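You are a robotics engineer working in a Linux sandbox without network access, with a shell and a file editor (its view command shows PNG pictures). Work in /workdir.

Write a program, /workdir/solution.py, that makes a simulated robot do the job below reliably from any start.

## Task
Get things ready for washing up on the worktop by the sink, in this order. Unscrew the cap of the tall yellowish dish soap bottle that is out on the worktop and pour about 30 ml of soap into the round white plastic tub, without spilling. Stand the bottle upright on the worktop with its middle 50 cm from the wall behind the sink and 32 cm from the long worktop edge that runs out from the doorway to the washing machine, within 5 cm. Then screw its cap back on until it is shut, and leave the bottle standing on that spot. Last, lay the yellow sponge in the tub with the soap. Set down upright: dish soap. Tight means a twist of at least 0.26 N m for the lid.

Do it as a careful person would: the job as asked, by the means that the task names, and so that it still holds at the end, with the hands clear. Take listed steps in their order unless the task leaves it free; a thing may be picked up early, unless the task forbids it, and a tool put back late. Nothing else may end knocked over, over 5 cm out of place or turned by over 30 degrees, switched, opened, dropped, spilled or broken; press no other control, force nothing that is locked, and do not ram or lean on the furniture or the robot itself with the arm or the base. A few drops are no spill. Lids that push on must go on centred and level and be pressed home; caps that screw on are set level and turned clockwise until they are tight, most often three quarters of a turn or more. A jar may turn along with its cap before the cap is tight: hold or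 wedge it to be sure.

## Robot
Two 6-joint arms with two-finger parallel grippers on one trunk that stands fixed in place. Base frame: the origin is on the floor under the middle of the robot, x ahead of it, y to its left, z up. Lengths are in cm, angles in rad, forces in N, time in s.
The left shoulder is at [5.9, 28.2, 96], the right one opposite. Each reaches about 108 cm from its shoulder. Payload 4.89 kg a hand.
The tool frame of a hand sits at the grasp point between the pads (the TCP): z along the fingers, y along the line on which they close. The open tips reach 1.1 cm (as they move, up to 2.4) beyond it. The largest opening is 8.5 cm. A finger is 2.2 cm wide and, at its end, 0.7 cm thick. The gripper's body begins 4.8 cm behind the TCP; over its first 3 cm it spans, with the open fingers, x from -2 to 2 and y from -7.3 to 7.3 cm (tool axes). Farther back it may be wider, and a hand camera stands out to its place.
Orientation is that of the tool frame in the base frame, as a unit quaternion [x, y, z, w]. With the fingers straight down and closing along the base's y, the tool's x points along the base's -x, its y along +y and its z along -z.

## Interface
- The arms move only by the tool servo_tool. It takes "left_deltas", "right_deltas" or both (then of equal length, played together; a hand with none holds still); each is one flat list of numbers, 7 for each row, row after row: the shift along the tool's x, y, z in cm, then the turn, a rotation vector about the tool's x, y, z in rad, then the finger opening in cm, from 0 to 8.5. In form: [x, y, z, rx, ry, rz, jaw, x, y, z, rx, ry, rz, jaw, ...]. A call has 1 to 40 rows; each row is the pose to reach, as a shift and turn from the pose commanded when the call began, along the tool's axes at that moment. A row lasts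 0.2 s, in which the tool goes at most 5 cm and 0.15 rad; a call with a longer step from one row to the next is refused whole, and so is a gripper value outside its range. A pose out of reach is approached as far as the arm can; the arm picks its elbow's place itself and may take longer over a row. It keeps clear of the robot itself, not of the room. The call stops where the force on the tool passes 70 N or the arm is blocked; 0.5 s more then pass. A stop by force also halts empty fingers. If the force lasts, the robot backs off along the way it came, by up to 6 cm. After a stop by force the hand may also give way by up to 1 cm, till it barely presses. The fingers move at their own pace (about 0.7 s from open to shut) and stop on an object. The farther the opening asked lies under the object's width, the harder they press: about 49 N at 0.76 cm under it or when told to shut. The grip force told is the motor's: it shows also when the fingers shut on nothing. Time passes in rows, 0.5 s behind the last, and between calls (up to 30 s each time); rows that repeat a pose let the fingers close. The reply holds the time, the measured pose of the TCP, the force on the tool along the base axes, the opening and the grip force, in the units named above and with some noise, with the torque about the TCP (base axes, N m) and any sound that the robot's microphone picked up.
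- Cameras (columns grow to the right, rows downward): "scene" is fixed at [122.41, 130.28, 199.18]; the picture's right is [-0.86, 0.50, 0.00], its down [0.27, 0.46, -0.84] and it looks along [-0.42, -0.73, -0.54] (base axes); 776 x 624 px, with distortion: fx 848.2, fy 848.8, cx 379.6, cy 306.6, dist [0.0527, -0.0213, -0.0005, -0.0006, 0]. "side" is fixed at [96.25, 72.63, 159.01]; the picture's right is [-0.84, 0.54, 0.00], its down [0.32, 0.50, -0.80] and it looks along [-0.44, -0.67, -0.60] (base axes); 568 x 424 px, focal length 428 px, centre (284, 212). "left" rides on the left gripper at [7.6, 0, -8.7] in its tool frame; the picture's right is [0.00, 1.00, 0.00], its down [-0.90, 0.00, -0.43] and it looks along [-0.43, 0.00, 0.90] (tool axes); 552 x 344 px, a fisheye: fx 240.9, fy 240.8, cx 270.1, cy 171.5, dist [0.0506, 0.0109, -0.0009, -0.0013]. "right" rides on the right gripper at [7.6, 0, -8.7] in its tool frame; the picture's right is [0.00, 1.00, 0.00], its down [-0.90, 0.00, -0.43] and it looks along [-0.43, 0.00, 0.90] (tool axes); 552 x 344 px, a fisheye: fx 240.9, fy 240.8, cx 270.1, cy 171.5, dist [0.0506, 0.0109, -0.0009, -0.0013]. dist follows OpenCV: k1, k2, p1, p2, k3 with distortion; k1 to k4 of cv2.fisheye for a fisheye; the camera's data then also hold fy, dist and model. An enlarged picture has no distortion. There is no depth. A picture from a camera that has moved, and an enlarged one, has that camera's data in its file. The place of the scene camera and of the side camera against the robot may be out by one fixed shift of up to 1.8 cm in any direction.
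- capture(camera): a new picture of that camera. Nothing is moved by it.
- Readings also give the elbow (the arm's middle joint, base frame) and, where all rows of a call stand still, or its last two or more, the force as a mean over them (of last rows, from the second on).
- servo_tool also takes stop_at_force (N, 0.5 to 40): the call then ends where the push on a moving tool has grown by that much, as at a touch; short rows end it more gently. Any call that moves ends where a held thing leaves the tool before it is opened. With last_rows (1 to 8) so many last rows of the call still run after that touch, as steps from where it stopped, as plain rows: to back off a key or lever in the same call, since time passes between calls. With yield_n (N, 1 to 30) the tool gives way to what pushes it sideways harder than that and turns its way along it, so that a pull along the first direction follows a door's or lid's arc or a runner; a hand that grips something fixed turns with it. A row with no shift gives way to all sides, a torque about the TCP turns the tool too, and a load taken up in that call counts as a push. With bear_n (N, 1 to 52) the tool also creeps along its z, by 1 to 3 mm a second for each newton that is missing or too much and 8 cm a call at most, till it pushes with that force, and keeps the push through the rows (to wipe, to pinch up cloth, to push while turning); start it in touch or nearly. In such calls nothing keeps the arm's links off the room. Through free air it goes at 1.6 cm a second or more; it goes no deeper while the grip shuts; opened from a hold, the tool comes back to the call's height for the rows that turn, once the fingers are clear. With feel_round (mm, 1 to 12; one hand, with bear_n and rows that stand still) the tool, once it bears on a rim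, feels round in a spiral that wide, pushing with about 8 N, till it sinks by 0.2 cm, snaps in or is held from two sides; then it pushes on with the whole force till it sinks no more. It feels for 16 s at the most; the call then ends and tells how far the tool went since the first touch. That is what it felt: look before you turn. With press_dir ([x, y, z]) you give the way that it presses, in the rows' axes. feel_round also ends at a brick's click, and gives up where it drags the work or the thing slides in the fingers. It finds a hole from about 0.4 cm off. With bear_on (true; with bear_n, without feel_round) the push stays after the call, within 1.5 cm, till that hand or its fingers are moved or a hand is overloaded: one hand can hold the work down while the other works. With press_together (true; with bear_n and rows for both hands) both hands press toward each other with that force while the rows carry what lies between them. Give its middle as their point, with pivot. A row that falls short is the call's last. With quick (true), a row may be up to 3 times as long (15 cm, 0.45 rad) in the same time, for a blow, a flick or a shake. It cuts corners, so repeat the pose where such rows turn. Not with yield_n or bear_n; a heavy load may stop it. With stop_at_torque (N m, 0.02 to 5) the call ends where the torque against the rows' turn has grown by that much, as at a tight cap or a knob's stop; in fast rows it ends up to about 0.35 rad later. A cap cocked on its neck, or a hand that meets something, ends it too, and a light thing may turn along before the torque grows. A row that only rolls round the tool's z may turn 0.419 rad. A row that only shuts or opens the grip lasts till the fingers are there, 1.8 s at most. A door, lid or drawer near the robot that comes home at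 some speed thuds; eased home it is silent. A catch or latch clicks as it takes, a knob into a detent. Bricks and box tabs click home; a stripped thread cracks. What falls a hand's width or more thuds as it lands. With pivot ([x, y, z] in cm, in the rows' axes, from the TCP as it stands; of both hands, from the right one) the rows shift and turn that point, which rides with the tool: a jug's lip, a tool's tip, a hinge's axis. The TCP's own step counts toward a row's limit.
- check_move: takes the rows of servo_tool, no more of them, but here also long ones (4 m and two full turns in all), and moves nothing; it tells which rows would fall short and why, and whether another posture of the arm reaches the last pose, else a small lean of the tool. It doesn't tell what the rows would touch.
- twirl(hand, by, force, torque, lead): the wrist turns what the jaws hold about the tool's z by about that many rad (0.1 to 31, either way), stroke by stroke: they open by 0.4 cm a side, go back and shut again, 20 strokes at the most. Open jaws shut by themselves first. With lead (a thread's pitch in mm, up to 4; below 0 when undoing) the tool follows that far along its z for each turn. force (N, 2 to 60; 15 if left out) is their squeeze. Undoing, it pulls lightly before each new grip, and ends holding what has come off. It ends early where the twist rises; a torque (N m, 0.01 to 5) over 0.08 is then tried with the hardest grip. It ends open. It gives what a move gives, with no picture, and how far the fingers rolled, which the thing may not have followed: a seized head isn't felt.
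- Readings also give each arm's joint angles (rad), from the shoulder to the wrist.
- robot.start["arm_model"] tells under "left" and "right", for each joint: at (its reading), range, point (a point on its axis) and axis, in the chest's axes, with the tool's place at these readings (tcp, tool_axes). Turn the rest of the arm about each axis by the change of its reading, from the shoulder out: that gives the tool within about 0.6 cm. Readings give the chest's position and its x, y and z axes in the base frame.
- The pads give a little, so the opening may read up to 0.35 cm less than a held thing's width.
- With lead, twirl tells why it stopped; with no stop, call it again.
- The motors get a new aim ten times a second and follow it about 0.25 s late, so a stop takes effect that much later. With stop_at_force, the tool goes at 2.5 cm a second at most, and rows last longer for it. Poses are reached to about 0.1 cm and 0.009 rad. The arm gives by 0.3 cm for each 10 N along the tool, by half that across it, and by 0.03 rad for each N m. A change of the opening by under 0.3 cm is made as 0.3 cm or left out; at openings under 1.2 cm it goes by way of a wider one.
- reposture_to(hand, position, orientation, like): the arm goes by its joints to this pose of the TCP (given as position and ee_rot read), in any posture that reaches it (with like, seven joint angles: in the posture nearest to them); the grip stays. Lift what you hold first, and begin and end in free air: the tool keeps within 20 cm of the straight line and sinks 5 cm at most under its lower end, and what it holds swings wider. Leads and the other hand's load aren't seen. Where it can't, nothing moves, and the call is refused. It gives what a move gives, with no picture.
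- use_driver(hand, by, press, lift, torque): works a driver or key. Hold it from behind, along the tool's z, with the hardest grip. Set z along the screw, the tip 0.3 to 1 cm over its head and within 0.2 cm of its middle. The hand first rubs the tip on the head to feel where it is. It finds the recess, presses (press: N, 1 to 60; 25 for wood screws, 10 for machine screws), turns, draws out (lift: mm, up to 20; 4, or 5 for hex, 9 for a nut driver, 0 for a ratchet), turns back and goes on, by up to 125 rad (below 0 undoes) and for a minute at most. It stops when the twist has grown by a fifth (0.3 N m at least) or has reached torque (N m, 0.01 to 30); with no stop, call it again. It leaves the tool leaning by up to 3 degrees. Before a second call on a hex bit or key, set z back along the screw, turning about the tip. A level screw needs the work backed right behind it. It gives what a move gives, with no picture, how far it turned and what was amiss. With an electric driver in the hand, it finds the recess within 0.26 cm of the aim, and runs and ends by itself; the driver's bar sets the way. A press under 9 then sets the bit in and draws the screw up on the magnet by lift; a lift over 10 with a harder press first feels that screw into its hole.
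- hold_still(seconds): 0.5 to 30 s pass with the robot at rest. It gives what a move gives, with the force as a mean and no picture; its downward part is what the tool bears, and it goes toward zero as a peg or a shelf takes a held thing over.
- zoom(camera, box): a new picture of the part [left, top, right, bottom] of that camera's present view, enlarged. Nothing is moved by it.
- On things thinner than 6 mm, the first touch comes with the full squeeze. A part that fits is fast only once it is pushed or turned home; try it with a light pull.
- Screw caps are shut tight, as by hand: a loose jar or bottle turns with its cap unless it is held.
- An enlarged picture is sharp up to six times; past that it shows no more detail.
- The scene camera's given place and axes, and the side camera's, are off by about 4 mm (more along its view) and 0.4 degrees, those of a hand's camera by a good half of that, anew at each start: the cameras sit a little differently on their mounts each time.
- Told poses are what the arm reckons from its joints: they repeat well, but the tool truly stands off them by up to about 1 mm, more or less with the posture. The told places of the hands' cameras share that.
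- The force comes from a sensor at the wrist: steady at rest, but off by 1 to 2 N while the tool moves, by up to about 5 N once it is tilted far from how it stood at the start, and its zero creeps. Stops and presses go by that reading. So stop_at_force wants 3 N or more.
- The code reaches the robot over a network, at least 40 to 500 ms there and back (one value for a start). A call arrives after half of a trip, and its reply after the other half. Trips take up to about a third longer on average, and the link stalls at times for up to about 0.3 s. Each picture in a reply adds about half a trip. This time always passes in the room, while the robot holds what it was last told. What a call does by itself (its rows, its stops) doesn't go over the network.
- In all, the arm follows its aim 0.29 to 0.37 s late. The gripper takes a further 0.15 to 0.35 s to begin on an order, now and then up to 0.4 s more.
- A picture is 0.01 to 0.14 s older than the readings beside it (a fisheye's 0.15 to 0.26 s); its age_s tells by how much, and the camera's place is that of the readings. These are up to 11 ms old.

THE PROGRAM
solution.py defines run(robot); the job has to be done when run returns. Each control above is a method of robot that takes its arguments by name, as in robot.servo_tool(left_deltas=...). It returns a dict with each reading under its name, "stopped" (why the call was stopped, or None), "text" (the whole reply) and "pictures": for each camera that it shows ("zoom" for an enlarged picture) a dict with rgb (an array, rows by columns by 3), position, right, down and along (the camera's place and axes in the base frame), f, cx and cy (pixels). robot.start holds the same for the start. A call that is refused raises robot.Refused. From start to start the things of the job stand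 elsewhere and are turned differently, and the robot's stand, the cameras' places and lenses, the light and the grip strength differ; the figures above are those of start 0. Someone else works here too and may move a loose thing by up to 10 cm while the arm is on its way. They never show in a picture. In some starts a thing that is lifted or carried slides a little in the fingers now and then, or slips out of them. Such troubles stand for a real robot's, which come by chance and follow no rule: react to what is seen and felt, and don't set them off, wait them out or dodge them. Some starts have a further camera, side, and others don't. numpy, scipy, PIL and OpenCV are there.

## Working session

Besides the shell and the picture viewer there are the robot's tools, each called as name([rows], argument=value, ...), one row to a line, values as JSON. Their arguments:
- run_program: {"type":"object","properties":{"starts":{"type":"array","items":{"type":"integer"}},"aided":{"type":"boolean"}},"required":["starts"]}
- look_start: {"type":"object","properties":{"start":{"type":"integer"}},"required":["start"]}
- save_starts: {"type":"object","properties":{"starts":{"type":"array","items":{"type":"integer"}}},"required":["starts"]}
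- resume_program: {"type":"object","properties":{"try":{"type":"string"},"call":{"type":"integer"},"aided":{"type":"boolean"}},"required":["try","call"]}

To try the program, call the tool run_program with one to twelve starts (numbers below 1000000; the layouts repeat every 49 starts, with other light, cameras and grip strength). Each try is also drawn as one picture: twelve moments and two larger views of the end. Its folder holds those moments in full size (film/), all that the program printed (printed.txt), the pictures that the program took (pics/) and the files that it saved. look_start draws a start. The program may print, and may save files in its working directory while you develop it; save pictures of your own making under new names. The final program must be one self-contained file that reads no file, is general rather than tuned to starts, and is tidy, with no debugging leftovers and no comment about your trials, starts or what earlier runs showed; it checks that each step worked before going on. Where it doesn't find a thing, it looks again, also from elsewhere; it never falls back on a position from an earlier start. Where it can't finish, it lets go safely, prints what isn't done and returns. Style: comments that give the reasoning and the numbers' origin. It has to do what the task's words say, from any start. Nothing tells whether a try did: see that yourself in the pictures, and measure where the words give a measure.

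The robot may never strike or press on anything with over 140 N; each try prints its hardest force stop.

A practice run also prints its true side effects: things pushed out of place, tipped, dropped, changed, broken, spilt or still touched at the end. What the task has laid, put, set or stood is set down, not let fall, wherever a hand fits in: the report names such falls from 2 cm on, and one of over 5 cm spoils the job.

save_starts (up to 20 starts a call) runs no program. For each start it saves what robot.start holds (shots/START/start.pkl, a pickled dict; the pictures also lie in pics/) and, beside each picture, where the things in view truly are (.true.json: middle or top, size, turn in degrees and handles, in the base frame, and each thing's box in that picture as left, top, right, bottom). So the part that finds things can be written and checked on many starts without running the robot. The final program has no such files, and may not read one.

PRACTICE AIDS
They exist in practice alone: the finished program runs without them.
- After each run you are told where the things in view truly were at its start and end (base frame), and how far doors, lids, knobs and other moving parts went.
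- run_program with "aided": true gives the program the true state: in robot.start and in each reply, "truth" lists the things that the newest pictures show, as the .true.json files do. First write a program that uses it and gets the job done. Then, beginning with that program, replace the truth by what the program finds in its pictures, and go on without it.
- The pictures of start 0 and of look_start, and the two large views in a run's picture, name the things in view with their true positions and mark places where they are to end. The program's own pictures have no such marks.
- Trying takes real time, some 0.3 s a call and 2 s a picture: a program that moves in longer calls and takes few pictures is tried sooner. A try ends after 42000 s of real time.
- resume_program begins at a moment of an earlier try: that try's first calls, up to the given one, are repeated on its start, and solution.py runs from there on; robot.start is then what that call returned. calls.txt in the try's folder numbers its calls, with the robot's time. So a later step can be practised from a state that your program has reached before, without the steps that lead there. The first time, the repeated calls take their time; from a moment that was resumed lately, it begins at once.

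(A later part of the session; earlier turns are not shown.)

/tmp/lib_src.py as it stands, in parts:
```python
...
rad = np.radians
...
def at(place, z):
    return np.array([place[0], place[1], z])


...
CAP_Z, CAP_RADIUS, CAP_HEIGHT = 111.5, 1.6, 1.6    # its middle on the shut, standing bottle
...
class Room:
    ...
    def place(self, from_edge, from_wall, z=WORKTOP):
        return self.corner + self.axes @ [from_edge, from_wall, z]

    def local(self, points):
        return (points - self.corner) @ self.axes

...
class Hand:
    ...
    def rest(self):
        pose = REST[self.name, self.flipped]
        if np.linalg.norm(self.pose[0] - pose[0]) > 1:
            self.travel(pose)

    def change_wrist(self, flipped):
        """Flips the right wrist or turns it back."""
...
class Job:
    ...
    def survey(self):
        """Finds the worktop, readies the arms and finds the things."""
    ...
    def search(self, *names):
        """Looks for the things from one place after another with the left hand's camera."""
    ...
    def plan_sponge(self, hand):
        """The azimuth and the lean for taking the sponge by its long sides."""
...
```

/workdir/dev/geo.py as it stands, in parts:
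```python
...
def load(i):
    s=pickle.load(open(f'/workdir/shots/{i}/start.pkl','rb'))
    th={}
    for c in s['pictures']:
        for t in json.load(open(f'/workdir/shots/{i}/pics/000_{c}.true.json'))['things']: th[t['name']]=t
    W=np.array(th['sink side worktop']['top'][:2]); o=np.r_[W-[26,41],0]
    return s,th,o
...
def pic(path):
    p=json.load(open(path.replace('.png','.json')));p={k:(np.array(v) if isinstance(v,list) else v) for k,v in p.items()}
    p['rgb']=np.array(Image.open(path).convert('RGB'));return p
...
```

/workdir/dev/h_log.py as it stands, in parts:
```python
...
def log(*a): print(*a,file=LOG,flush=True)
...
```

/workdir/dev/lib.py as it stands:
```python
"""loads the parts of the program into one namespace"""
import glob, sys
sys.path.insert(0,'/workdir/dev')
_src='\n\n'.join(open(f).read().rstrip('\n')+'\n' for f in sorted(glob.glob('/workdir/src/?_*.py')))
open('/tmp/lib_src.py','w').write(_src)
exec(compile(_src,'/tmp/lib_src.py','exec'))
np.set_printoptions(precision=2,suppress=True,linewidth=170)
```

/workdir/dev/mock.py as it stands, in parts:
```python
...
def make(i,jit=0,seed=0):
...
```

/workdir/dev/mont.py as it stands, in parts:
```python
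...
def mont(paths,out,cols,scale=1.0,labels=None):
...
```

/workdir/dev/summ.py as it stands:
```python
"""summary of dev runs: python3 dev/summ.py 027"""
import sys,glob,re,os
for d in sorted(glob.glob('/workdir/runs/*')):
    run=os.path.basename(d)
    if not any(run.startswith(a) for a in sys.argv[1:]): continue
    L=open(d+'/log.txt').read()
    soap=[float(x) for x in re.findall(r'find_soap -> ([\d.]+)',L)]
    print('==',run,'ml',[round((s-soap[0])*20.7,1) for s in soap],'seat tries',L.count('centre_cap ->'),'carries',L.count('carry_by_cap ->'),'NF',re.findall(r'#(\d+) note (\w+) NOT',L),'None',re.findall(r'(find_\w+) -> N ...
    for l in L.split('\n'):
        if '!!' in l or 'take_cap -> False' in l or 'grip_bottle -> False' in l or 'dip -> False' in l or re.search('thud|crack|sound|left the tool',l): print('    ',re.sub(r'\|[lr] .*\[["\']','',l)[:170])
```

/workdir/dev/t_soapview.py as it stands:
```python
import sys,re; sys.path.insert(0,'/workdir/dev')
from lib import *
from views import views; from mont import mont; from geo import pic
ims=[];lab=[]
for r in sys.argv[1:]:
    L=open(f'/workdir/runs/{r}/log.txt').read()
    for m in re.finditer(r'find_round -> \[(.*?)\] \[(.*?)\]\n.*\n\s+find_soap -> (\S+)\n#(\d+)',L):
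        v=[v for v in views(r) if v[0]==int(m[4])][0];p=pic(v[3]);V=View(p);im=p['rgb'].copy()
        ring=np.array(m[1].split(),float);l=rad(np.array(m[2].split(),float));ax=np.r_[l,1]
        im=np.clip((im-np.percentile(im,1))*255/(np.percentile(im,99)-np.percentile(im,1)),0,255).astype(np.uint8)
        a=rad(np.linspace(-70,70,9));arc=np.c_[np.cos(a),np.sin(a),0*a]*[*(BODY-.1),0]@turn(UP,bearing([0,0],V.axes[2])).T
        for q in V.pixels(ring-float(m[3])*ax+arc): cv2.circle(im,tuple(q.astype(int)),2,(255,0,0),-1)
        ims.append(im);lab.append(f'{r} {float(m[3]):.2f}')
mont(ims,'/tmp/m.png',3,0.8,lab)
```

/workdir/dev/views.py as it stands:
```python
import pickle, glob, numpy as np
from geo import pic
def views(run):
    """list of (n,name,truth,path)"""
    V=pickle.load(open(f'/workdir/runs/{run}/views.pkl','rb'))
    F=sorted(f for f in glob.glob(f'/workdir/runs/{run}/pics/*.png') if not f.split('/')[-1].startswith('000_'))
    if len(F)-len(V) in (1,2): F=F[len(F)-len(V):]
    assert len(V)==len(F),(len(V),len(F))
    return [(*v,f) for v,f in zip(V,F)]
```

```bash
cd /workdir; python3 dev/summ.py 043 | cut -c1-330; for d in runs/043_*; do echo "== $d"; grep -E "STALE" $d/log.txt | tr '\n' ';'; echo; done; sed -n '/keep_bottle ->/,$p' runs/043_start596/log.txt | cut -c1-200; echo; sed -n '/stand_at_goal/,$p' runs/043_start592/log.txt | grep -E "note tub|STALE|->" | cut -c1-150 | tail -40
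```

```text
== 043_start589 ml [0.0, -0.4, 17.0, 28.6] seat tries 1 carries 1 NF [('162', 'tub')] None [] tight ['True'] settle ['True']
     #78 167s dip -> False
     #92 198s dip -> False
== 043_start592 ml [0.0, 0.4, 20.7, 30.6] seat tries 1 carries 1 NF [('160', 'tub')] None [] tight ['True'] settle ['True']
     #78 173s dip -> False
     #92 205s dip -> False
== 043_start596 ml [0.0, -17.4, -9.5, 8.7, 41.0, 42.6] seat tries 1 carries 1 NF [('95', 'tub')] None [] tight ['True'] settle []
     #82 188s dip -> False
     #99 236s dip -> False
     #162 436s hover !! there is no room to move the sponge
     #162 436s pick_sponge !! there is no room to move the sponge
     #162 436s lay_sponge !! there is no room to move the sponge
== 043_start601 ml [0.0, 0.0, 19.0, 28.2] seat tries 1 carries 1 NF [] None [] tight ['True'] settle ['True']
     #78 173s dip -> False
     #92 204s dip -> False
== 043_start607 ml [0.0, 0.0, 17.0, 29.8] seat tries 1 carries 1 NF [] None [] tight ['True'] settle ['True']
     #78 183s dip -> False
     #92 219s dip -> False
== 043_start612 ml [0.0, -0.4, 22.4, 21.5, 33.1, 33.1] seat tries 1 carries 1 NF [] None ['find_round', 'find_round', 'find_round', 'find_round'] tight ['True'] settle ['True']
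     #78 174s dip -> False
     #96 212s dip -> False
        #125 281.0 stopped in row 15 (left hand): the held thing left the tool; the commanded pose is now the measured one']
     #125 281s seat_cap !! the cap slipped out
== 043_start617 ml [0.0, 0.0, 19.5, 29.0] seat tries 1 carries 1 NF [('150', 'sponge'), ('160', 'tub')] None [] tight ['True'] settle ['True']
     #78 167s dip -> False
     #92 194s dip -> False
== 043_start625 ml [0.0, 0.0, 19.9, 29.8] seat tries 1 carries 1 NF [('149', 'sponge'), ('159', 'tub')] None [] tight ['True'] settle ['True']
     #78 172s dip -> False
     #92 201s dip -> False
== runs/043_start589
STALE pour 1 [-2.49  2.23  0.  ];STALE pour 2 [ 8.4  -3.53  0.  ];STALE hover sponge [-6.28  2.18  0.  ];STALE hover tub [-3.34 -5.11  0.  ];
== runs/043_start592
STALE pour 1 [ 3.25 -8.91  0.  ];STALE pour 2 [6.91 1.8  0.  ];STALE hover sponge [-7.16  3.39  0.  ];STALE hover tub [-6.27 -0.55  0.  ];
== runs/043_start596
STALE pour 1 [8.34 3.14 0.  ];STALE pour 2 [0.34 6.71 0.  ];STALE hover sponge [ 2.06 -2.87  0.  ];
== runs/043_start601
STALE pour 1 [-2.41 -4.22  0.  ];STALE pour 2 [ 5.08 -3.76  0.  ];STALE hover sponge [1.27 6.01 0.  ];STALE hover tub [-0.76  6.7   0.  ];
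== runs/043_start607
STALE pour 1 [ 2.48 -6.52  0.  ];STALE pour 2 [0.3  5.36 0.  ];STALE hover sponge [-6.39 -1.34  0.  ];STALE hover tub [3.89 0.88 0.  ];
== runs/043_start612
STALE pour 1 [4.55 3.1  0.  ];STALE pour 2 [ 7.03 -3.25  0.  ];STALE hover sponge [-2.75  1.89  0.  ];STALE hover tub [3.37 1.05 0.  ];
== runs/043_start617
STALE pour 1 [ 2.84 -2.3   0.  ];STALE pour 2 [ 3.85 -0.68  0.  ];STALE hover sponge [-9.04  3.19  0.  ];STALE hover tub [ 1.2  -4.85  0.  ];
== runs/043_start625
STALE pour 1 [0.84 3.77 0.  ];STALE pour 2 [-0.68  4.04  0.  ];STALE hover sponge [-3.44  9.14  0.  ];STALE hover tub [-7.77  4.39  0.  ];
#158 433s keep_bottle -> None
#158 433s shut -> None
   #159 435.7 |l [55.4, 12.28, 132.38] F[-0.6, 0.7, -0.4] T[-0.08, -0.12, -0.06] w6.52 g0.1 
   #160 note sponge [ 70.75 -34.52  92.03] 1.61
   #161 note sponge [ 70.21 -33.2   92.75] 1.58
   #161 note tub [59.83 -3.93 97.  ] [0. 0. 1.]
   #162 note tub [59.93 -3.83 97.  ] [0. 0. 1.]
#162 436s search -> None
#162 436s hand_for_sponge -> <<run_path>.Hand object at 0x7fc4a8ead940>
STALE hover sponge [ 2.06 -2.87  0.  ]
#162 436s hover !! there is no room to move the sponge
#162 436s pick_sponge !! there is no room to move the sponge
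#162 436s lay_sponge !! there is no room to move the sponge
#162 436s let_go -> None
   #163 442.9 |l [30.04, 38.05, 127.93] F[0.1, -0.1, -0.5] T[0.02, -0.02, -0.01] w8.52 g0.1 
#163 443s give_up -> None
   lid None None None bottle None None None

#122 283s seat_cap -> [ 84.12   5.13 112.09]
#126 298s regrip_cap -> [ 84.1    5.2  112.03]
#130 312s regrip_cap -> [ 84.1    5.24 111.97]
#134 326s regrip_cap -> [ 84.1    5.24 111.91]
#135 332s tighten -> True
#140 344s let_go -> None
   #143 note tub [70.99  7.22 97.  ] [0. 0. 1.]
   #144 note tub [71.09  7.22 97.  ] [0. 0. 1.]
#144 348s search -> None
#144 348s keep_bottle -> None
#144 348s shut -> None
   #147 note tub [70.99  7.22 97.  ] [0. 0. 1.]
   #148 note tub [71.09  7.22 97.  ] [0. 0. 1.]
#148 351s search -> None
#148 351s hand_for_sponge -> <<run_path>.Hand object at 0x7f15b76ad940>
STALE hover sponge [-7.16  3.39  0.  ]
#154 368s hover -> None
#158 378s pick_sponge -> (np.float64(4.723017629528853), np.float64(0.6981317007977318))
STALE hover tub [-6.27 -0.55  0.  ]
   #160 note tub NOT FOUND
   #161 note tub [71.69  7.12 97.  ] [0. 0. 1.]
   #162 note tub [71.49  7.32 97.  ] [0. 0. 1.]
   #164 note tub [70.98  7.31 97.  ] [0. 0. 1.]
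#164 388s hover -> None
#164 388s hover_over_tub -> None
      find_held_sponge -> (array([ 71.56,   7.07, 103.19]), np.float64(-0.01885145592996217))
#171 403s put_sponge -> None
   #174 note tub [70.98  7.71 97.  ] [0. 0. 1.]
#174 408s hover -> None
#174 408s hover_over_tub -> None
   #183 note tub [70.99  7.32 97.  ] [0. 0. 1.]
#183 433s hover -> None
#183 433s hover_over_tub -> None
#184 433s settle_sponge -> True
#185 440s lay_sponge -> None
   #188 note tub [70.89  7.32 97.  ] [0. 0. 1.]
   #189 note tub [70.98  7.42 97.  ] [0. 0. 1.]
#189 444s search -> None
#189 444s keep_bottle -> None
#190 450s finish -> None
```

```bash
cd /workdir && grep -E "find_round|find_soap|dip ->|gauge ->" runs/043_start596/log.txt | head -30; python3 dev/t_soapview.py 043_start596; sed -n '/pour ->/,/stand_at_goal ->/p' runs/043_start592/log.txt | cut -c1-230; grep -E "note tub" runs/043_start592/log.txt | head -12; sed -n '/tighten ->/,/let_go ->/p' runs/043_start592/log.txt | cut -c1-200
```

```text
      find_round -> [ 57.85   4.97 119.25] [-1.5 -0.8]
      find_soap -> 13.159999999999858
      find_round -> [ 57.78   4.73 119.2 ] [0.4 0.6]
      find_soap -> 12.319999999999876
      find_round -> [ 57.71   4.98 119.2 ] [-0.2 -0.7]
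      find_soap -> 12.699999999999868
#78 171s gauge -> 262.88999999999726
#82 188s dip -> False
#88 205s dip -> True
      find_round -> [ 49.77   1.06 118.53] [ 0.1 -0.1]
      find_soap -> 13.579999999999849
#91 206s gauge -> 281.10599999999687
#99 236s dip -> False
#106 255s dip -> True
      find_round -> [ 50.06   2.24 118.53] [ 0.1 -0.1]
      find_soap -> 15.139999999999816
      find_round -> [ 49.95   2.08 118.54] [-1.5 -0.1]
      find_soap -> 15.219999999999814
#113 286s gauge -> 315.05399999999617
      find_round -> [ 84.81   4.72 113.09] [ 1.4 -0. ]
      find_round -> [ 84.94   4.89 109.92] [-0.4 -0.1]
      find_round -> [ 85.17   4.9  113.77] [0.3 1.8]
      find_round -> [ 84.93   4.93 109.93] [-0.4 -0. ]
      find_round -> [ 84.95   4.91 113.82] [0.  1.8]
#66 145s plan_pour -> (array([73.93, -0.3 , 97.  ]), np.float64(0.5505304369482803))
   #67 148.8 |r [64.06, 6.07, 110.66] F[-0.5, -0.7, -5.3] T[0.18, -0.36, -0.05] w4.29 g49.9 
   #68 150.4 |l [30.07, 37.91, 128.09] F[0.5, -0.3, 0.0] T[0.05, 0.07, -0.01] w6.54 g0.2 |r [64.05, 6.09, 110.65] F[-0.2, -0.6, -5.2] T[0.18, -0.34, -0.03] w4.29 g50.3 
      find_round -> [ 64.29   6.04 118.57] [-0.1 -0.3]
#69 150s see_bottle -> None
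      find_soap -> 10.579999999999913
   #71 158.3 |r [64.06, 6.1, 110.63] F[-0.4, -0.7, -5.0] T[0.23, -0.28, -0.02] w4.29 g49.6 
   #72 159.9 |l [30.07, 37.91, 128.09] F[0.3, -0.2, 0.0] T[0.02, 0.04, -0.01] w6.54 g0.2 |r [64.07, 6.11, 110.68] F[0.0, -0.8, -5.1] T[0.23, -0.28, 0.02] w4.29 g49.9 
      find_round -> [ 64.36   6.14 118.59] [ 0.1 -0.3]
#73 160s see_bottle -> None
      find_soap -> 10.599999999999913
#74 160s gauge -> 219.4199999999982
   #75 166.4 |r [63.78, 6.18, 110.6] F[-0.1, -0.8, -5.2] T[0.18, -0.34, 0.01] w4.29 g49.9 
   #76 169.1 |r [63.82, 6.14, 106.45] F[0.2, -0.7, -5.0] T[0.07, -0.36, 0.03] w4.29 g50.1 
   #77 note tub [71.59  7.02 97.  ] [0. 0. 1.]
   #78 172.6 |r [63.77, 6.23, 110.58] F[-0.2, -1.2, -4.9] T[0.14, -0.31, 0.05] w4.29 g50.2 
#78 173s dip -> False
#78 173s lift_bottle -> None
#78 173s plan_pour -> (array([71.59,  7.02, 97.  ]), np.float64(0.6418499937614306))
   #79 175.4 |r [60.96, 12.61, 110.56] F[-0.5, -0.6, -5.0] T[0.19, -0.32, -0.04] w4.29 g49.5 
   #80 177.2 |r [60.88, 12.53, 110.68] F[-0.3, -0.5, -5.4] T[0.21, -0.34, -0.04] w4.29 g50.3 
   #81 180.0 |r [60.89, 12.51, 106.47] F[-0.3, -0.9, -4.7] T[0.07, -0.35, -0.01] w4.29 g49.8 
   #82 note tub [71.39  7.32 97.  ] [0. 0. 1.]
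   #83 186.7 |r [64.86, 15.51, 106.46] F[0.0, -0.8, -5.3] T[0.17, -0.42, -0.01] w4.29 g49.2 
   #84 190.5 |r [60.81, 12.55, 110.61] F[-0.4, -1.0, -4.7] T[0.17, -0.29, 0.01] w4.29 g49.9 
#84 190s dip -> True
   #85 192.2 |l [30.07, 37.91, 128.09] F[0.5, -0.5, -0.4] T[0.07, 0.07, 0.0] w6.54 g0.1 |r [60.81, 12.56, 110.62] F[-0.7, -0.9, -4.7] T[0.18, -0.31, -0.01] w4.29 g49.6 
      find_round -> [ 61.18  12.64 118.54] [0.5 0.1]
#86 192s see_bottle -> None
      find_soap -> 11.579999999999892
#87 192s gauge -> 239.70599999999774
#87 192s lift_bottle -> None
STALE pour 2 [6.91 1.8  0.  ]
#87 192s plan_pour -> (array([78.5 ,  8.82, 97.  ]), np.float64(0.6113801459904553))
   #88 198.1 |r [68.01, 14.75, 110.67] F[-0.4, -0.7, -4.8] T[0.18, -0.32, -0.03] w4.29 g49.9 
   #89 199.0 |r [67.99, 14.62, 110.52] F[-0.3, -0.6, -4.4] T[0.14, -0.28, -0.03] w4.29 g50.0 
   #90 201.8 |r [67.96, 14.61, 106.33] F[-0.4, -0.8, -5.3] T[0.15, -0.43, -0.04] w4.29 g49.8 
   #91 note tub [71.69  6.92 97.  ] [0. 0. 1.]
   #92 205.3 |r [67.94, 14.65, 110.56] F[0.0, -0.6, -5.3] T[0.21, -0.37, -0.02] w4.29 g49.8 
#92 205s dip -> False
#92 205s lift_bottle -> None
#92 205s plan_pour -> (array([71.69,  6.92, 97.  ]), np.float64(0.6401411253988194))
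   #93 207.5 |r [60.99, 12.38, 110.52] F[-0.1, -1.2, -4.8] T[0.19, -0.31, 0.04] w4.29 g50.3 
   #94 208.4 |r [61.0, 12.5, 110.55] F[-0.9, -0.5, -4.7] T[0.17, -0.3, -0.08] w4.29 g49.6 
   #95 211.3 |r [61.04, 12.46, 106.38] F[-0.4, -0.1, -4.8] T[0.12, -0.33, -0.09] w4.29 g49.6 
   #96 note tub [71.29  7.42 97.  ] [0. 0. 1.]
   #97 217.2 |r [65.04, 15.43, 106.46] F[-0.4, -0.8, -4.9] T[0.11, -0.38, -0.04] w4.29 g50.1 
   #98 220.8 |r [60.98, 12.53, 110.66] F[-0.5, -0.6, -4.3] T[0.15, -0.26, -0.06] w4.26 g49.8 
#98 221s dip -> True
   #99 222.4 |l [30.07, 37.92, 128.09] F[0.2, -0.3, 0.0] T[0.04, 0.02, 0.0] w6.54 g0.1 |r [60.99, 12.53, 110.65] F[-0.3, -0.6, -4.3] T[0.16, -0.25, -0.04] w4.26 g49.6 
      find_round -> [ 61.27  12.59 118.55] [-0.1  0.1]
#100 222s see_bottle -> None
      find_soap -> 12.059999999999881
#101 222s gauge -> 249.64199999999755
#101 222s pour -> None
#101 222s lift_bottle -> None
#101 222s plan_stand -> (array([84.41,  5.34, 90.  ]), np.float64(0.3686278742557021))
   #102 232.6 |r [84.12, 5.31, 105.36] F[-0.6, -0.8, -4.4] T[0.11, -0.31, 0.0] w4.26 g50.1 
      find_round -> [ 84.39   5.3  113.28] [-0.4  0.1]
#103 233s see_bottle -> None
   #104 238.0 |r [84.12, 5.35, 104.75] F[-0.8, -0.8, -4.5] T[0.11, -0.33, 0.0] w4.26 g49.6 
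   #105 241.5 |l [30.07, 37.91, 128.09] F[0.1, -0.6, -0.3] T[0.08, 0.01, 0.0] w6.54 g0.1 |r [84.16, 5.39, 102.3] F[-0.4, -0.6, -2.4] T[0.1, -0.4, -0.03] w4.26 g49.9 ["stopped in row 14 (right hand): the force on the tool changed b
#105 242s set_down -> True
   #106 243.2 |r [84.09, 5.4, 102.28] F[-0.2, -0.6, -2.1] T[0.1, -0.28, 0.01] w8.51 g0.0 
   #107 244.2 |r [84.36, 5.3, 102.28] F[-0.5, -0.7, -2.3] T[0.08, -0.31, -0.02] w8.51 g0.1 
   #108 246.2 |r [84.34, 5.32, 102.29] F[-0.6, -0.4, -1.9] T[0.08, -0.32, -0.03] w4.29 g51.0 
#108 246s grip_bottle -> True
#108 246s stand_bottle -> None
#108 246s stand_at_goal -> None
   #7 note tub [70.68  8.62 97.  ] [0. 0. 1.]
   #8 note tub [70.68  8.82 97.  ] [0. 0. 1.]
   #12 note tub [70.58  8.61 97.  ] [0. 0. 1.]
   #26 note tub [70.68  8.61 97.  ] [0. 0. 1.]
   #77 note tub [71.59  7.02 97.  ] [0. 0. 1.]
   #82 note tub [71.39  7.32 97.  ] [0. 0. 1.]
   #91 note tub [71.69  6.92 97.  ] [0. 0. 1.]
   #96 note tub [71.29  7.42 97.  ] [0. 0. 1.]
   #143 note tub [70.99  7.22 97.  ] [0. 0. 1.]
   #144 note tub [71.09  7.22 97.  ] [0. 0. 1.]
   #147 note tub [70.99  7.22 97.  ] [0. 0. 1.]
   #148 note tub [71.09  7.22 97.  ] [0. 0. 1.]
#135 332s tighten -> True
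   #136 334.2 |l [83.74, 5.63, 113.42] F[0.0, -0.8, 0.4] T[0.11, 0.01, 0.06] w6.54 g0.1 
   #137 335.8 |l [82.15, 6.91, 119.06] F[-0.2, -0.6, -0.3] T[0.06, -0.03, 0.04] w6.54 g0.1 
   #138 337.5 |r [84.31, 5.26, 102.29] F[-0.8, -0.8, -2.0] T[0.11, -0.29, -0.01] w8.51 g0.0 
   #139 339.7 |r [73.2, 1.09, 103.93] F[-0.2, -0.7, -2.4] T[0.07, -0.33, -0.01] w8.51 g0.1 
   #140 344.1 |r [37.96, -12.03, 111.85] F[-0.4, -0.8, -2.5] T[0.18, -0.32, 0.0] w8.51 g0.1 
#140 344s let_go -> None
```

View /tmp/m.png

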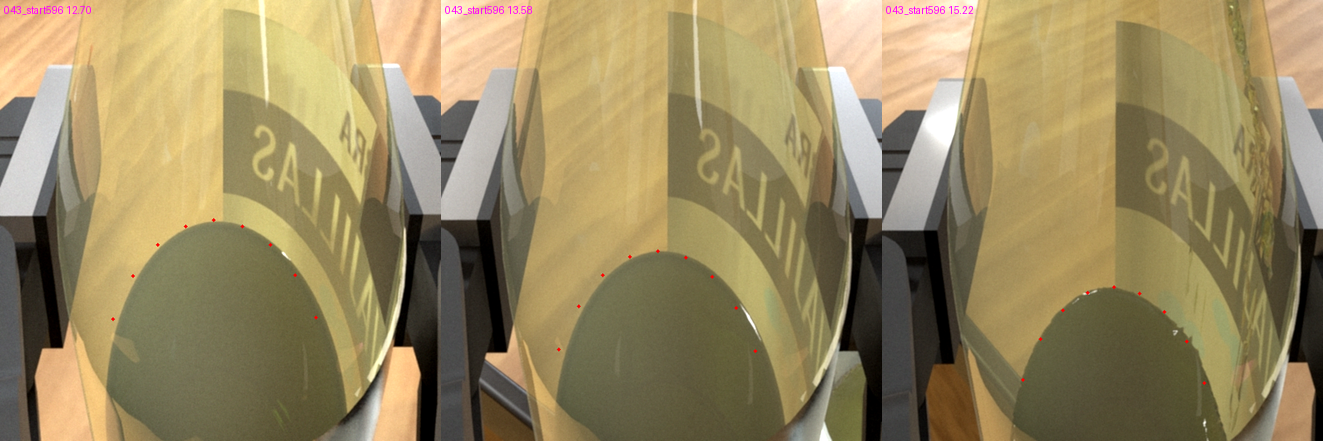

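View /workdir/runs/043_start592/film.png

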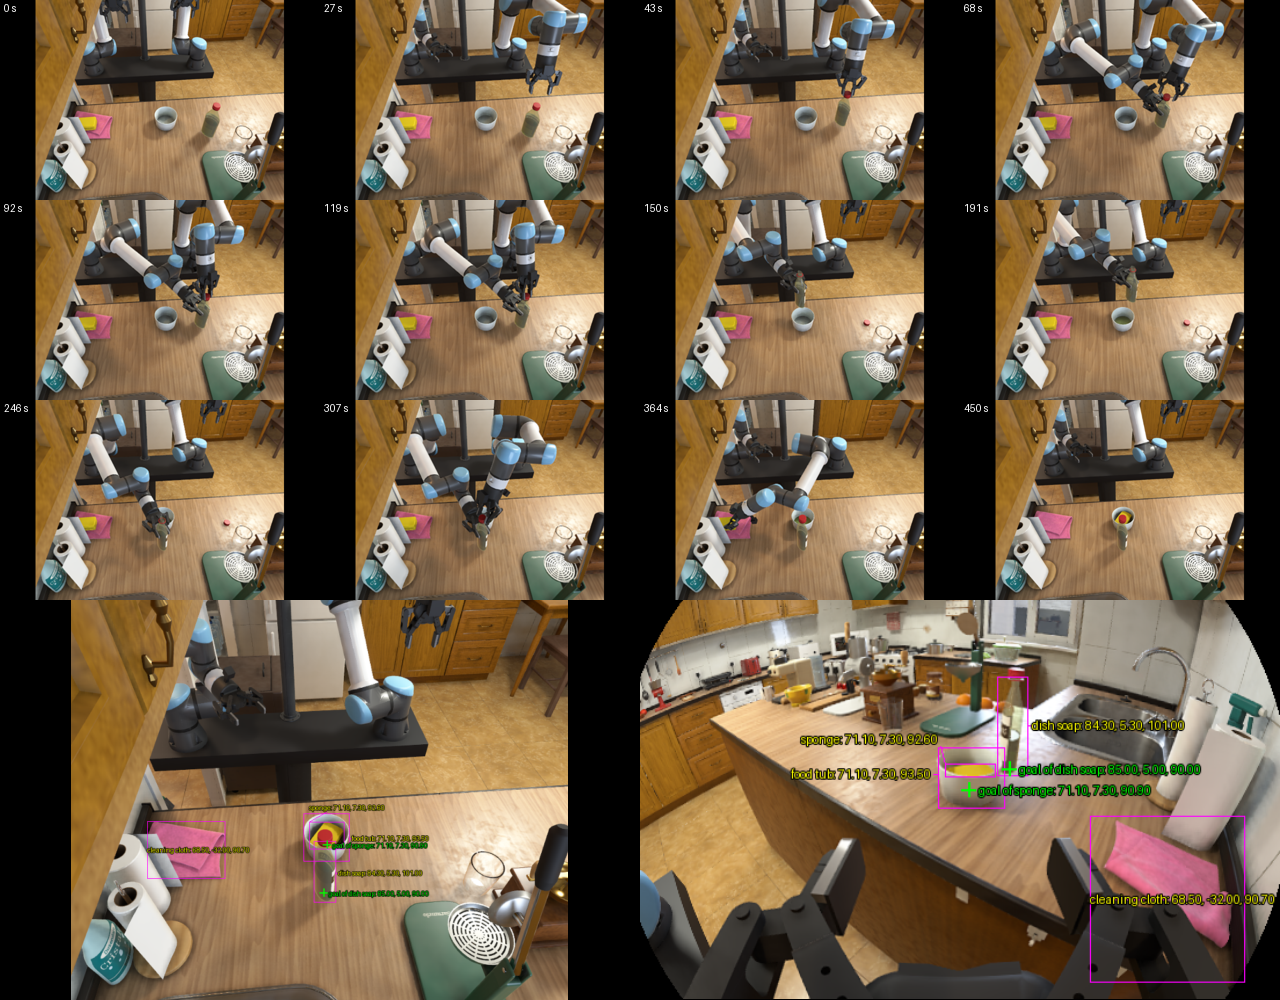

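```bash
cd /workdir && cat dev/mock.py | head -120; cat dev/mc.py; grep -l "change_wrist" runs/*/log.txt 2>/dev/null | head; for d in runs/0[1-4]*; do [ -f $d/log.txt ] && sed -n '/hand_for_sponge/,/pick_sponge ->/p' $d/log.txt | grep -qE '^   #[0-9]+ [0-9.]+ \|r .* w4\.[01]' && echo right-hand $d; done
```

```text
"""kinematic mock: runs the job's planning with true places, no pictures"""
import sys; sys.path.insert(0,'/workdir/dev')
import lib; from lib import *
import geo, traceback, time
def stack(): return [f.name for f in traceback.extract_stack() if 'lib_src' in f.filename and f.name not in('play','call','move','shift')]
class Mock:
    Refused=RuntimeError
    def __init__(s,i):
        s.start,s.th,s.o=geo.load(i);s.t=0
        s.P={h:(np.array(s.start[h+'_position']),Rotation.from_quat(s.start[h+'_ee_rot']).as_matrix()) for h in('left','right')}
        s.fl={'left':False,'right':False};s.w={'left':8.5,'right':8.5};s.gap=9;s.where=None;s.k=0;s.level=10.;s.notes=[]
    def rep(s,stopped=None):
        r={'stopped':stopped,'time':s.t}
        for h in s.P:
            j,ok,_=posture(h,[s.P[h]],s.fl[h])
            r.update({h+'_position':s.P[h][0],h+'_ee_rot':Rotation.from_matrix(s.P[h][1]).as_quat(),h+'_joint angles':np.insert(j[0],2,0),h+'_force':np.zeros(3),h+'_torque':np.zeros(3),h+'_grip_force':6,h+'_gripper_width':{2.04:3.15,3.24:4.22}.get(round(s.w[h],2),s.w[h])})
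        return r
    def servo_tool(s,left_deltas=None,right_deltas=None,**k):
        h='left' if left_deltas else 'right';rows=np.reshape(left_deltas or right_deltas,(-1,7));p,R=s.P[h]
        ps=[(p+R@r[:3],R@Rotation.from_rotvec(r[3:6]).as_matrix()) for r in rows]
        for a,b in zip([(p,R)]+ps,ps):
            assert np.linalg.norm(a[0]-b[0])<=5 and Rotation.from_matrix(a[1].T@b[1]).magnitude()<=.15,'step'
        st=stack();stop=None
        if 'lower' in st:
            fl={'set_down':GRIP_Z,'carry_by_cap':113.05,'seat_cap':113.3}.get(st[-2],ps[-1][0][2]+(.7 if 'put_cap_down' in st else -1))
            ps=[q for q in ps if q[0][2]>fl] or ps[:1];stop='touch'
        hand=getattr(s.job,h);b,ok=hand.balls(ps)
        assert ok.all(),'reach'
        g=Room(s.o,0).clearance(b)
        if g<s.gap and st[-2:]!=['put_cap_down','lower'] and not(g>-1.3 and ('take_cap' in st or 'cap' in st[-1] or 'put_cap_down' in st)): s.gap=g;s.where=st[:4]
        s.P[h]=ps[-1];s.w[h]=rows[-1,6];s.t+=.2*len(rows)+.8
        if 'stop_at_torque' in k:
            s.k+=1;stop='torque' if s.k>3 else None
        return s.rep(stop)
    def hold_still(s,seconds): s.t+=seconds;return s.rep()
    def reposture_to(s,hand,position,orientation,like):
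        s.P[hand]=(np.array(position),Rotation.from_quat(orientation).as_matrix());s.fl[hand]=like[5]<0;return s.rep()
def make(i,jit=0,seed=0):
    m=Mock(i);j=Job(m);m.job=j;rng=np.random.default_rng(seed*100+i)
    m.true={'bottle':at(m.th['dish soap']['centre'],CAP_Z),'tub':at(m.th['food tub']['centre'],97),'sponge':np.array(m.th['sponge']['centre'])}
    m.turns={'bottle':rad(m.th['dish soap']['yaw']),'sponge':rad(90),'tub':UP,'cap':UP};m.moved=''
    if jit:
        room=Room(m.o,0);m.turns['bottle']=rng.uniform(0,np.pi)
        for _ in range(1000):
            n=rng.choice(list(m.true));p=m.true[n]+heading(rng.uniform(0,7))*rng.uniform(3,jit);r={'bottle':3.7,'tub':6,'sponge':4.5}[n]
            if room.local(p)[0]>r and room.fixture_gaps(at(p,91)[None])[0]>r+.5 and all(apart(p,q)>13 for k,q in m.true.items() if k!=n): break
        m.true[n]=p;m.moved=n
    def note(name,view):
        j.room.things[name]=m.true[name].copy();j.room.turns[name]=m.turns[name];return True
    j.note=note;j.confirm=lambda n,h:note(n,None)
    lib.find_corner=lambda v:(m.o,0.)
    lib.find_round=lambda v,p,e:(e,np.eye(3))
    lib.find_soap=lambda *a:m.level
    class V:
        def on_level(s,p,z): return np.tile(j.room.things['tub'],(400,1))
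    lib.yellow_patches=lambda v:[0]
    lib.find_held_sponge=lambda *a:None
    for h in(j.left,j.right): h.look=lambda *a:V()
    def after(name,g):
        f=getattr(j,name)
        def w(*a):
            r=f(*a);g(r,*a);return r
        setattr(j,name,w)
    def cb(r,b,a,place): m.true['bottle']=at(place,CAP_Z);m.turns['bottle']+=a-b;m.carries+=1
    m.carries=0;after('carry_by_cap',cb)
    def dip(r,az,rows): m.level+=2*(rows+1.8)/20.7
    after('dip',dip)
    def sb(r,*a): m.true['bottle']=j.room.things['bottle']
    after('stand_bottle',sb)
    rel=j.left.release
    def release(jaw):
        if j.left.holds=='cap': m.true['cap']=at(backed(j.left.pose,-1.65)[0],90.8)
        rel(jaw)
    j.left.release=release
    return m,j
def whole(j):
    j.survey();j.unscrew();j.pour();j.stand_at_goal();j.shut();j.lay_sponge();j.finish()
if __name__=='__main__':
    a=list(map(int,sys.argv[1:]))
    for i in range(*a[:3]):
        m,j=make(i,*a[3:]);t=time.time()
        try:
            whole(j);e=''
        except Exception as x: e=repr(x)+str([f.name for f in traceback.extract_tb(x.__traceback__)][2:])
        print(i,m.moved,m.o[:2],'b',(m.true['bottle']-m.o)[:2],'t',(m.true['tub']-m.o)[:2],m.carries,round(m.gap,1),m.where,round(m.t),round(time.time()-t,1),e,flush=True)
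"""mock on random layouts with noisy perception: mc.py first last"""
import sys; sys.path.insert(0,'/workdir/dev')
from mock import *
from multiprocessing import Pool
L=[geo.load(i) for i in range(40)]
B=np.array([(np.array(th['dish soap']['centre'])-o)[:2] for s,th,o in L]);T=np.array([(np.array(th['food tub']['centre'])-o)[:2] for s,th,o in L]);del L
def one(seed):
    rng=np.random.default_rng(seed);m,j=make(int(rng.integers(40)));room=Room(m.o+[*rng.normal(0,.3,2),0],rng.normal(0,.004));true=Room(m.o,0)
    lib.find_corner=lambda v:(room.corner,room.angle)
    while True:
        b=true.place(*(B[rng.integers(40)]+rng.uniform(-3,3,2)),CAP_Z);t=true.place(*(T[rng.integers(40)]+rng.uniform(-3,3,2)),97)
        if true.local(b)[0]>4 and true.local(t)[0]>6 and true.fixture_gaps(at(b,91)[None])[0]>4.5 and true.fixture_gaps(at(t,92)[None])[0]>6 and apart(t,b)>14 and apart(t,true.goal)>13 and apart(t,BASE['right'])<104: break
    m.true['bottle'],m.true['tub']=b,t;m.turns['bottle']=rng.uniform(0,np.pi)
    def note(name,view):
        j.room.things[name]=m.true[name]+[*rng.normal(0,.15,2),0]
        j.room.turns[name]=m.turns[name]+(rng.normal(0,.06) if name=='bottle' else 0);return True
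    j.note=note;j.confirm=lambda n,h:note(n,None)
    carry=j.carry_by_cap
    def c(*a): carry(*a);m.true['bottle']=m.true['bottle']+[*rng.normal(0,.25,2),0];m.turns['bottle']+=rng.normal(0,.05)
    j.carry_by_cap=c;t0=time.time()
    try: whole(j);e=''
    except Exception as x: e=repr(x)+str([f.name for f in traceback.extract_tb(x.__traceback__)][2:])
    return seed,m.o[:2],(b-m.o)[:2].round(),(t-m.o)[:2].round(),m.carries,round(m.gap,1),m.where,round(time.time()-t0,1),e
if __name__=='__main__':
    seeds=range(*map(int,sys.argv[1:3])) if sys.argv[1]!='-' else list(map(int,sys.argv[2:]))
    R=Pool(2).map(one,seeds,1)
    print('carries',np.bincount([r[4] for r in R]),'fails',sum(bool(r[-1]) for r in R),'of',len(R),'time',np.mean([r[-2] for r in R]))
    for r in R:
        if r[-1] or r[4]>2 or r[5]<-.5: print(*r)
right-hand runs/019_start23
right-hand runs/037_start366
right-hand runs/041_start513
```

```bash
cd /workdir && cat > dev/t_spmap.py <<'E'
import sys; sys.path.insert(0,'/workdir/dev')
from mock import *
from multiprocessing import Pool
C={}
for i in range(40): C.setdefault(tuple(geo.load(i)[2][:2].round()),i)
def one(i):
    m,j=make(i);j.survey();room=j.room;room.things['bottle']=at(room.goal,CAP_Z)
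    j.right.change_wrist(False);j.right.rest();j.left.rest()
    out=[f'{i} {m.o[:2]} tub {room.local(room.things["tub"])[:2]}']
    for v in (8,10,11.5,14,17,20):
        row=''
        for u in (7,10,13,15,17,19,21,23,25):
            room.things['sponge']=room.place(u,v,93);room.turns['sponge']=rad(90);c=''
            for h in (j.left,j.right):
                try: j.plan_sponge(h);c=h.name[0];break
                except Trouble: c='.'
            row+=c+' '
        out.append(f'   v{v:4} {row}')
    return '\n'.join(out)
if __name__=='__main__':
    print(sorted(C))
    keys=[k for k in sorted(C) if k in [(38,-55),(38,-35),(53,-45),(53,-35),(43,-55),(48,-40),(48,-55),(53,-50),(38,-50)]]
    for r in Pool(2).map(one,[C[k] for k in keys],1): print(r)
E
OMP_NUM_THREADS=1 timeout 560 python3 dev/t_spmap.py
```

```text
[(np.float64(38.0), np.float64(-50.0)), (np.float64(43.0), np.float64(-55.0)), (np.float64(43.0), np.float64(-45.0)), (np.float64(43.0), np.float64(-40.0)), (np.float64(48.0), np.float64(-45.0)), (np.float64(48.0), np.float64(-40.0)), (np.float64(48.0), np.float64(-35.0)), (np.float64(53.0), np.float64(-45.0)), (np.float64(53.0), np.float64(-40.0)), (np.float64(53.0), np.float64(-35.0))]
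23 [ 38. -50.] tub [47.2 27.1]
   v   8 r r r r r . . . . 
   v  10 r r r r r . . . . 
   v11.5 r r r r r . . . . 
   v  14 r r r r r r . . . 
   v  17 r r r r r r r r r 
   v  20 r r r r r r r r r 
24 [ 43. -55.] tub [ 6.7 48.4]
   v   8 l l l l l . . . . 
   v  10 l l l l l . . . . 
   v11.5 l l l l l . . . . 
   v  14 l l l l l l . . . 
   v  17 l l l l l l l l r 
   v  20 l l l l l l l l r 
10 [ 48. -40.] tub [37.1 30. ]
   v   8 l l l l l . . . . 
   v  10 l l l l l . . . . 
   v11.5 l l l l l . . . . 
   v  14 l l l l l l . . . 
   v  17 l l l l l l l l l 
   v  20 l l l l l l l l l 
2 [ 53. -45.] tub [31.7 32.8]
   v   8 l l l l l . . . . 
   v  10 l l l l l . . . . 
   v11.5 l l l l l . . . . 
   v  14 l l l l l l . . . 
   v  17 l l l l l l l l r 
   v  20 l l l l l l l l r 
16 [ 53. -35.] tub [ 7.5 43.3]
   v   8 l l l l l . . . . 
   v  10 l l l l l . . . . 
   v11.5 l l l l l . . . . 
   v  14 l l l l l l . . . 
   v  17 l l l l l l l l l 
   v  20 l l l l l l l l l 
```

```bash
cd /workdir && sed -n '/#101 /,/shut ->/p' runs/043_start612/log.txt | grep -vE '^   #[0-9]+ [0-9.]+ \|.*g[0-9.]+ $' | cut -c1-170 | head -90
```

```text
#102 227s dip -> True
      find_round -> [ 38.97  -1.64 118.58] [-0.3  0.2]
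#104 228s see_bottle -> None
      find_soap -> 11.759999999999888
      find_round -> [ 39.09  -1.7  118.55] [-0.3  0.1]
#108 236s see_bottle -> None
      find_soap -> 11.759999999999888
#109 236s gauge -> 243.43199999999766
#109 236s pour -> None
#109 236s lift_bottle -> None
#109 236s plan_stand -> (array([75.2 , -5.65, 90.  ]), np.float64(0.309140618621101))
      find_round -> [ 74.97  -5.83 113.08] [4.1 2.7]
#111 248s see_bottle -> None
   #113 258.2 |l [30.05, 37.93, 127.93] F[0.4, 0.1, -0.2] T[0.0, 0.05, -0.02] w6.53 g0.1 |r [76.47, -5.11, 102.55] F[2.5, 1.3, -1.4] T[0.11, -0.06, -0.1] w4.24 g42.9 ["st
#113 258s set_down -> True
#116 263s grip_bottle -> True
#116 263s stand_bottle -> None
#116 263s stand_at_goal -> None
   #118 note cap [53.27 43.45 90.8 ] [0. 0. 1.]
#118 268s hover -> None
   #121 note cap [53.29 43.44 90.8 ] [0. 0. 1.]
#123 276s take_cap -> True
#124 278s lift_cap -> None
#124 278s pick_cap -> (np.True_, np.float64(0.3490658503988659))
   #125 281.0 |l [60.64, 26.27, 95.61] F[0.0, 0.3, 0.2] T[-0.06, 0.0, 0.01] w2.04 g0.0 |r [75.16, -5.69, 102.33] F[2.3, 1.7, -1.2] T[0.13, -0.05, -0.12] w4.24 g43.9 ['sto
#125 281s seat_cap !! the cap slipped out
   #127 note cap [60.13 30.51 90.8 ] [0. 0. 1.]
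   #128 note cap [60.16 30.54 90.8 ] [0. 0. 1.]
#128 283s reach_cap -> None
#128 283s recover_cap -> None
   #130 note cap [60.21 30.5  90.8 ] [0. 0. 1.]
#130 285s hover -> None
   #133 note cap [60.13 30.53 90.8 ] [0. 0. 1.]
#135 294s take_cap -> True
#136 295s lift_cap -> None
#136 295s pick_cap -> (np.True_, np.float64(0.3490658503988659))
      find_round -> None
      find_round -> [ 75.18  -5.68 114.48] [0.7 1.1]
      find_round -> None
      find_round -> [ 75.2   -5.68 114.84] [0.5 1.2]
      find_round -> None
      find_round -> [ 75.19  -5.68 115.24] [0.8 1.2]
      find_round -> None
      find_round -> [ 75.2   -5.68 115.68] [0.7 1.1]
      find_round -> [ 77.42  -5.03 110.31] [-0.6 -0.7]
      find_round -> [ 75.2   -5.68 116.09] [0.8 1. ]
      find_round -> [ 77.43  -5.   110.3 ] [-0.6 -0.6]
      find_round -> [ 77.38  -4.97 116.01] [0.6 0.9]
#150 342s centre_cap -> (array([ 77.38,  -4.97, 116.01]), array([ 77.43,  -5.  , 110.3 ]))
   #152 350.3 |l [76.95, -5.0, 113.48] F[0.9, 0.7, 0.5] T[0.11, -0.12, 0.02] w3.12 g43.3 |r [75.14, -5.71, 102.33] F[1.4, 0.3, -0.7] T[0.07, 0.01, -0.07] w4.24 g43.8 ["st
#152 350s seat_cap -> [ 77.57  -5.   111.81]
#156 364s regrip_cap -> [ 77.57  -4.99 111.75]
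#160 377s regrip_cap -> [ 77.57  -4.98 111.69]
#164 390s regrip_cap -> [ 77.57  -4.96 111.63]
   #165 396.7 |l [77.15, -4.59, 113.15] F[-0.5, 0.0, 0.9] T[0.06, -0.04, 0.05] w3.12 g45.4 |r [75.16, -5.69, 102.32] F[2.0, 0.8, -1.4] T[0.13, -0.04, -0.01] w4.24 g43.4 [
#165 397s tighten -> True
#170 407s let_go -> None
   #172 note bottle [ 77.59  -4.93 111.5 ] 0.1
   #173 note bottle [ 77.58  -4.89 111.5 ] 0.24
   #173 note tub [49.6  -6.55 97.  ] [0. 0. 1.]
   #174 note tub [49.7  -6.55 97.  ] [0. 0. 1.]
#174 411s search -> None
#174 411s keep_bottle -> None
#174 411s shut -> None
```

View /workdir/runs/043_start612/film.png

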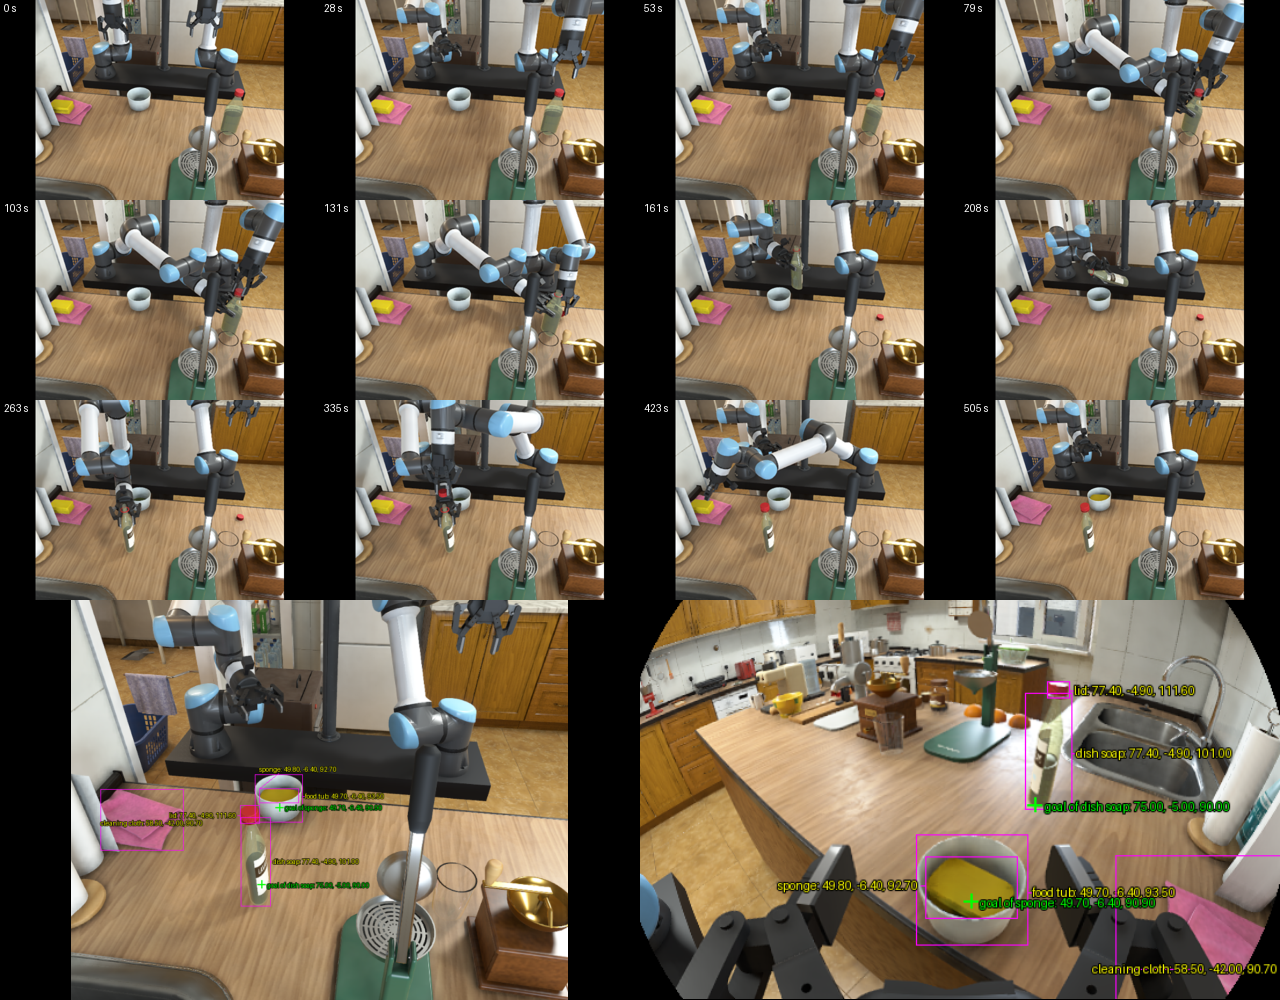

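```bash
cd /workdir && cat > dev/t_setdown.py <<'E'
import glob,re,os,numpy as np
np.set_printoptions(precision=2,suppress=True)
R=[]
for d in sorted(glob.glob('/workdir/runs/0[2-4]*')):
    if not os.path.exists(d+'/log.txt'): continue
    L=open(d+'/log.txt').read()
    m=re.search(r'plan_stand -> \(array\(\[(.*?)\]\), np.float64\((.*?)\)\)\n(?:.*\n){1,3}?\s+find_round -> \[(.*?)\] \[(.*?)\]',L)
    e=re.search(r'centre_cap -> \(array.*?\), array\(\[(.*?)\]',L)
    if not(m and e): continue
    p=np.array(m[1].split(','),float);az=float(m[2]);r=np.array(m[3].split(),float);l=np.array(m[4].split(),float);f=np.array(e[1].split(','),float)
    A=np.array([[np.cos(az),np.sin(az)],[-np.sin(az),np.cos(az)]])
    R.append((os.path.basename(d),A@(r-p)[:2],r[2]-113.2,A@l,A@(f-p)[:2]))
for r in R:
    if np.abs(r[1]).max()>.45 or abs(r[2])>.4 or np.abs(r[3]).max()>2 or np.abs(r[4]).max()>1: print(r[0],'ring',r[1],'dz %.2f'%r[2],'lean',r[3],'stood',r[4])
print(len(R),np.std([r[1] for r in R],0),np.std([r[3] for r in R],0),np.std([r[4] for r in R],0))
E
python3 dev/t_setdown.py
```

```text
038_start369 ring [-0.49 -0.05] dz 0.06 lean [0.49 1.1 ] stood [0.43 0.18]
043_start612 ring [-0.27 -0.1 ] dz -0.12 lean [4.73 1.32] stood [ 2.32 -0.06]
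88 [0.1  0.07] [0.72 0.27] [0.44 0.21]
```

```bash
cd /workdir && cat > /tmp/t.py <<'E'
import sys; sys.path.insert(0,'/workdir/dev')
from views import views; from mont import mont; from geo import pic
V=[v for v in views('043_start612') if v[0] in (111,) or 138<=v[0]<=150]
print([v[0] for v in V])
mont([pic(v[3])['rgb'] for v in V],'/tmp/m.png',4,0.6,[str(v[0]) for v in V])
E
python3 /tmp/t.py
```

```text
[111, 140, 142, 144, 146, 148, 150]
```

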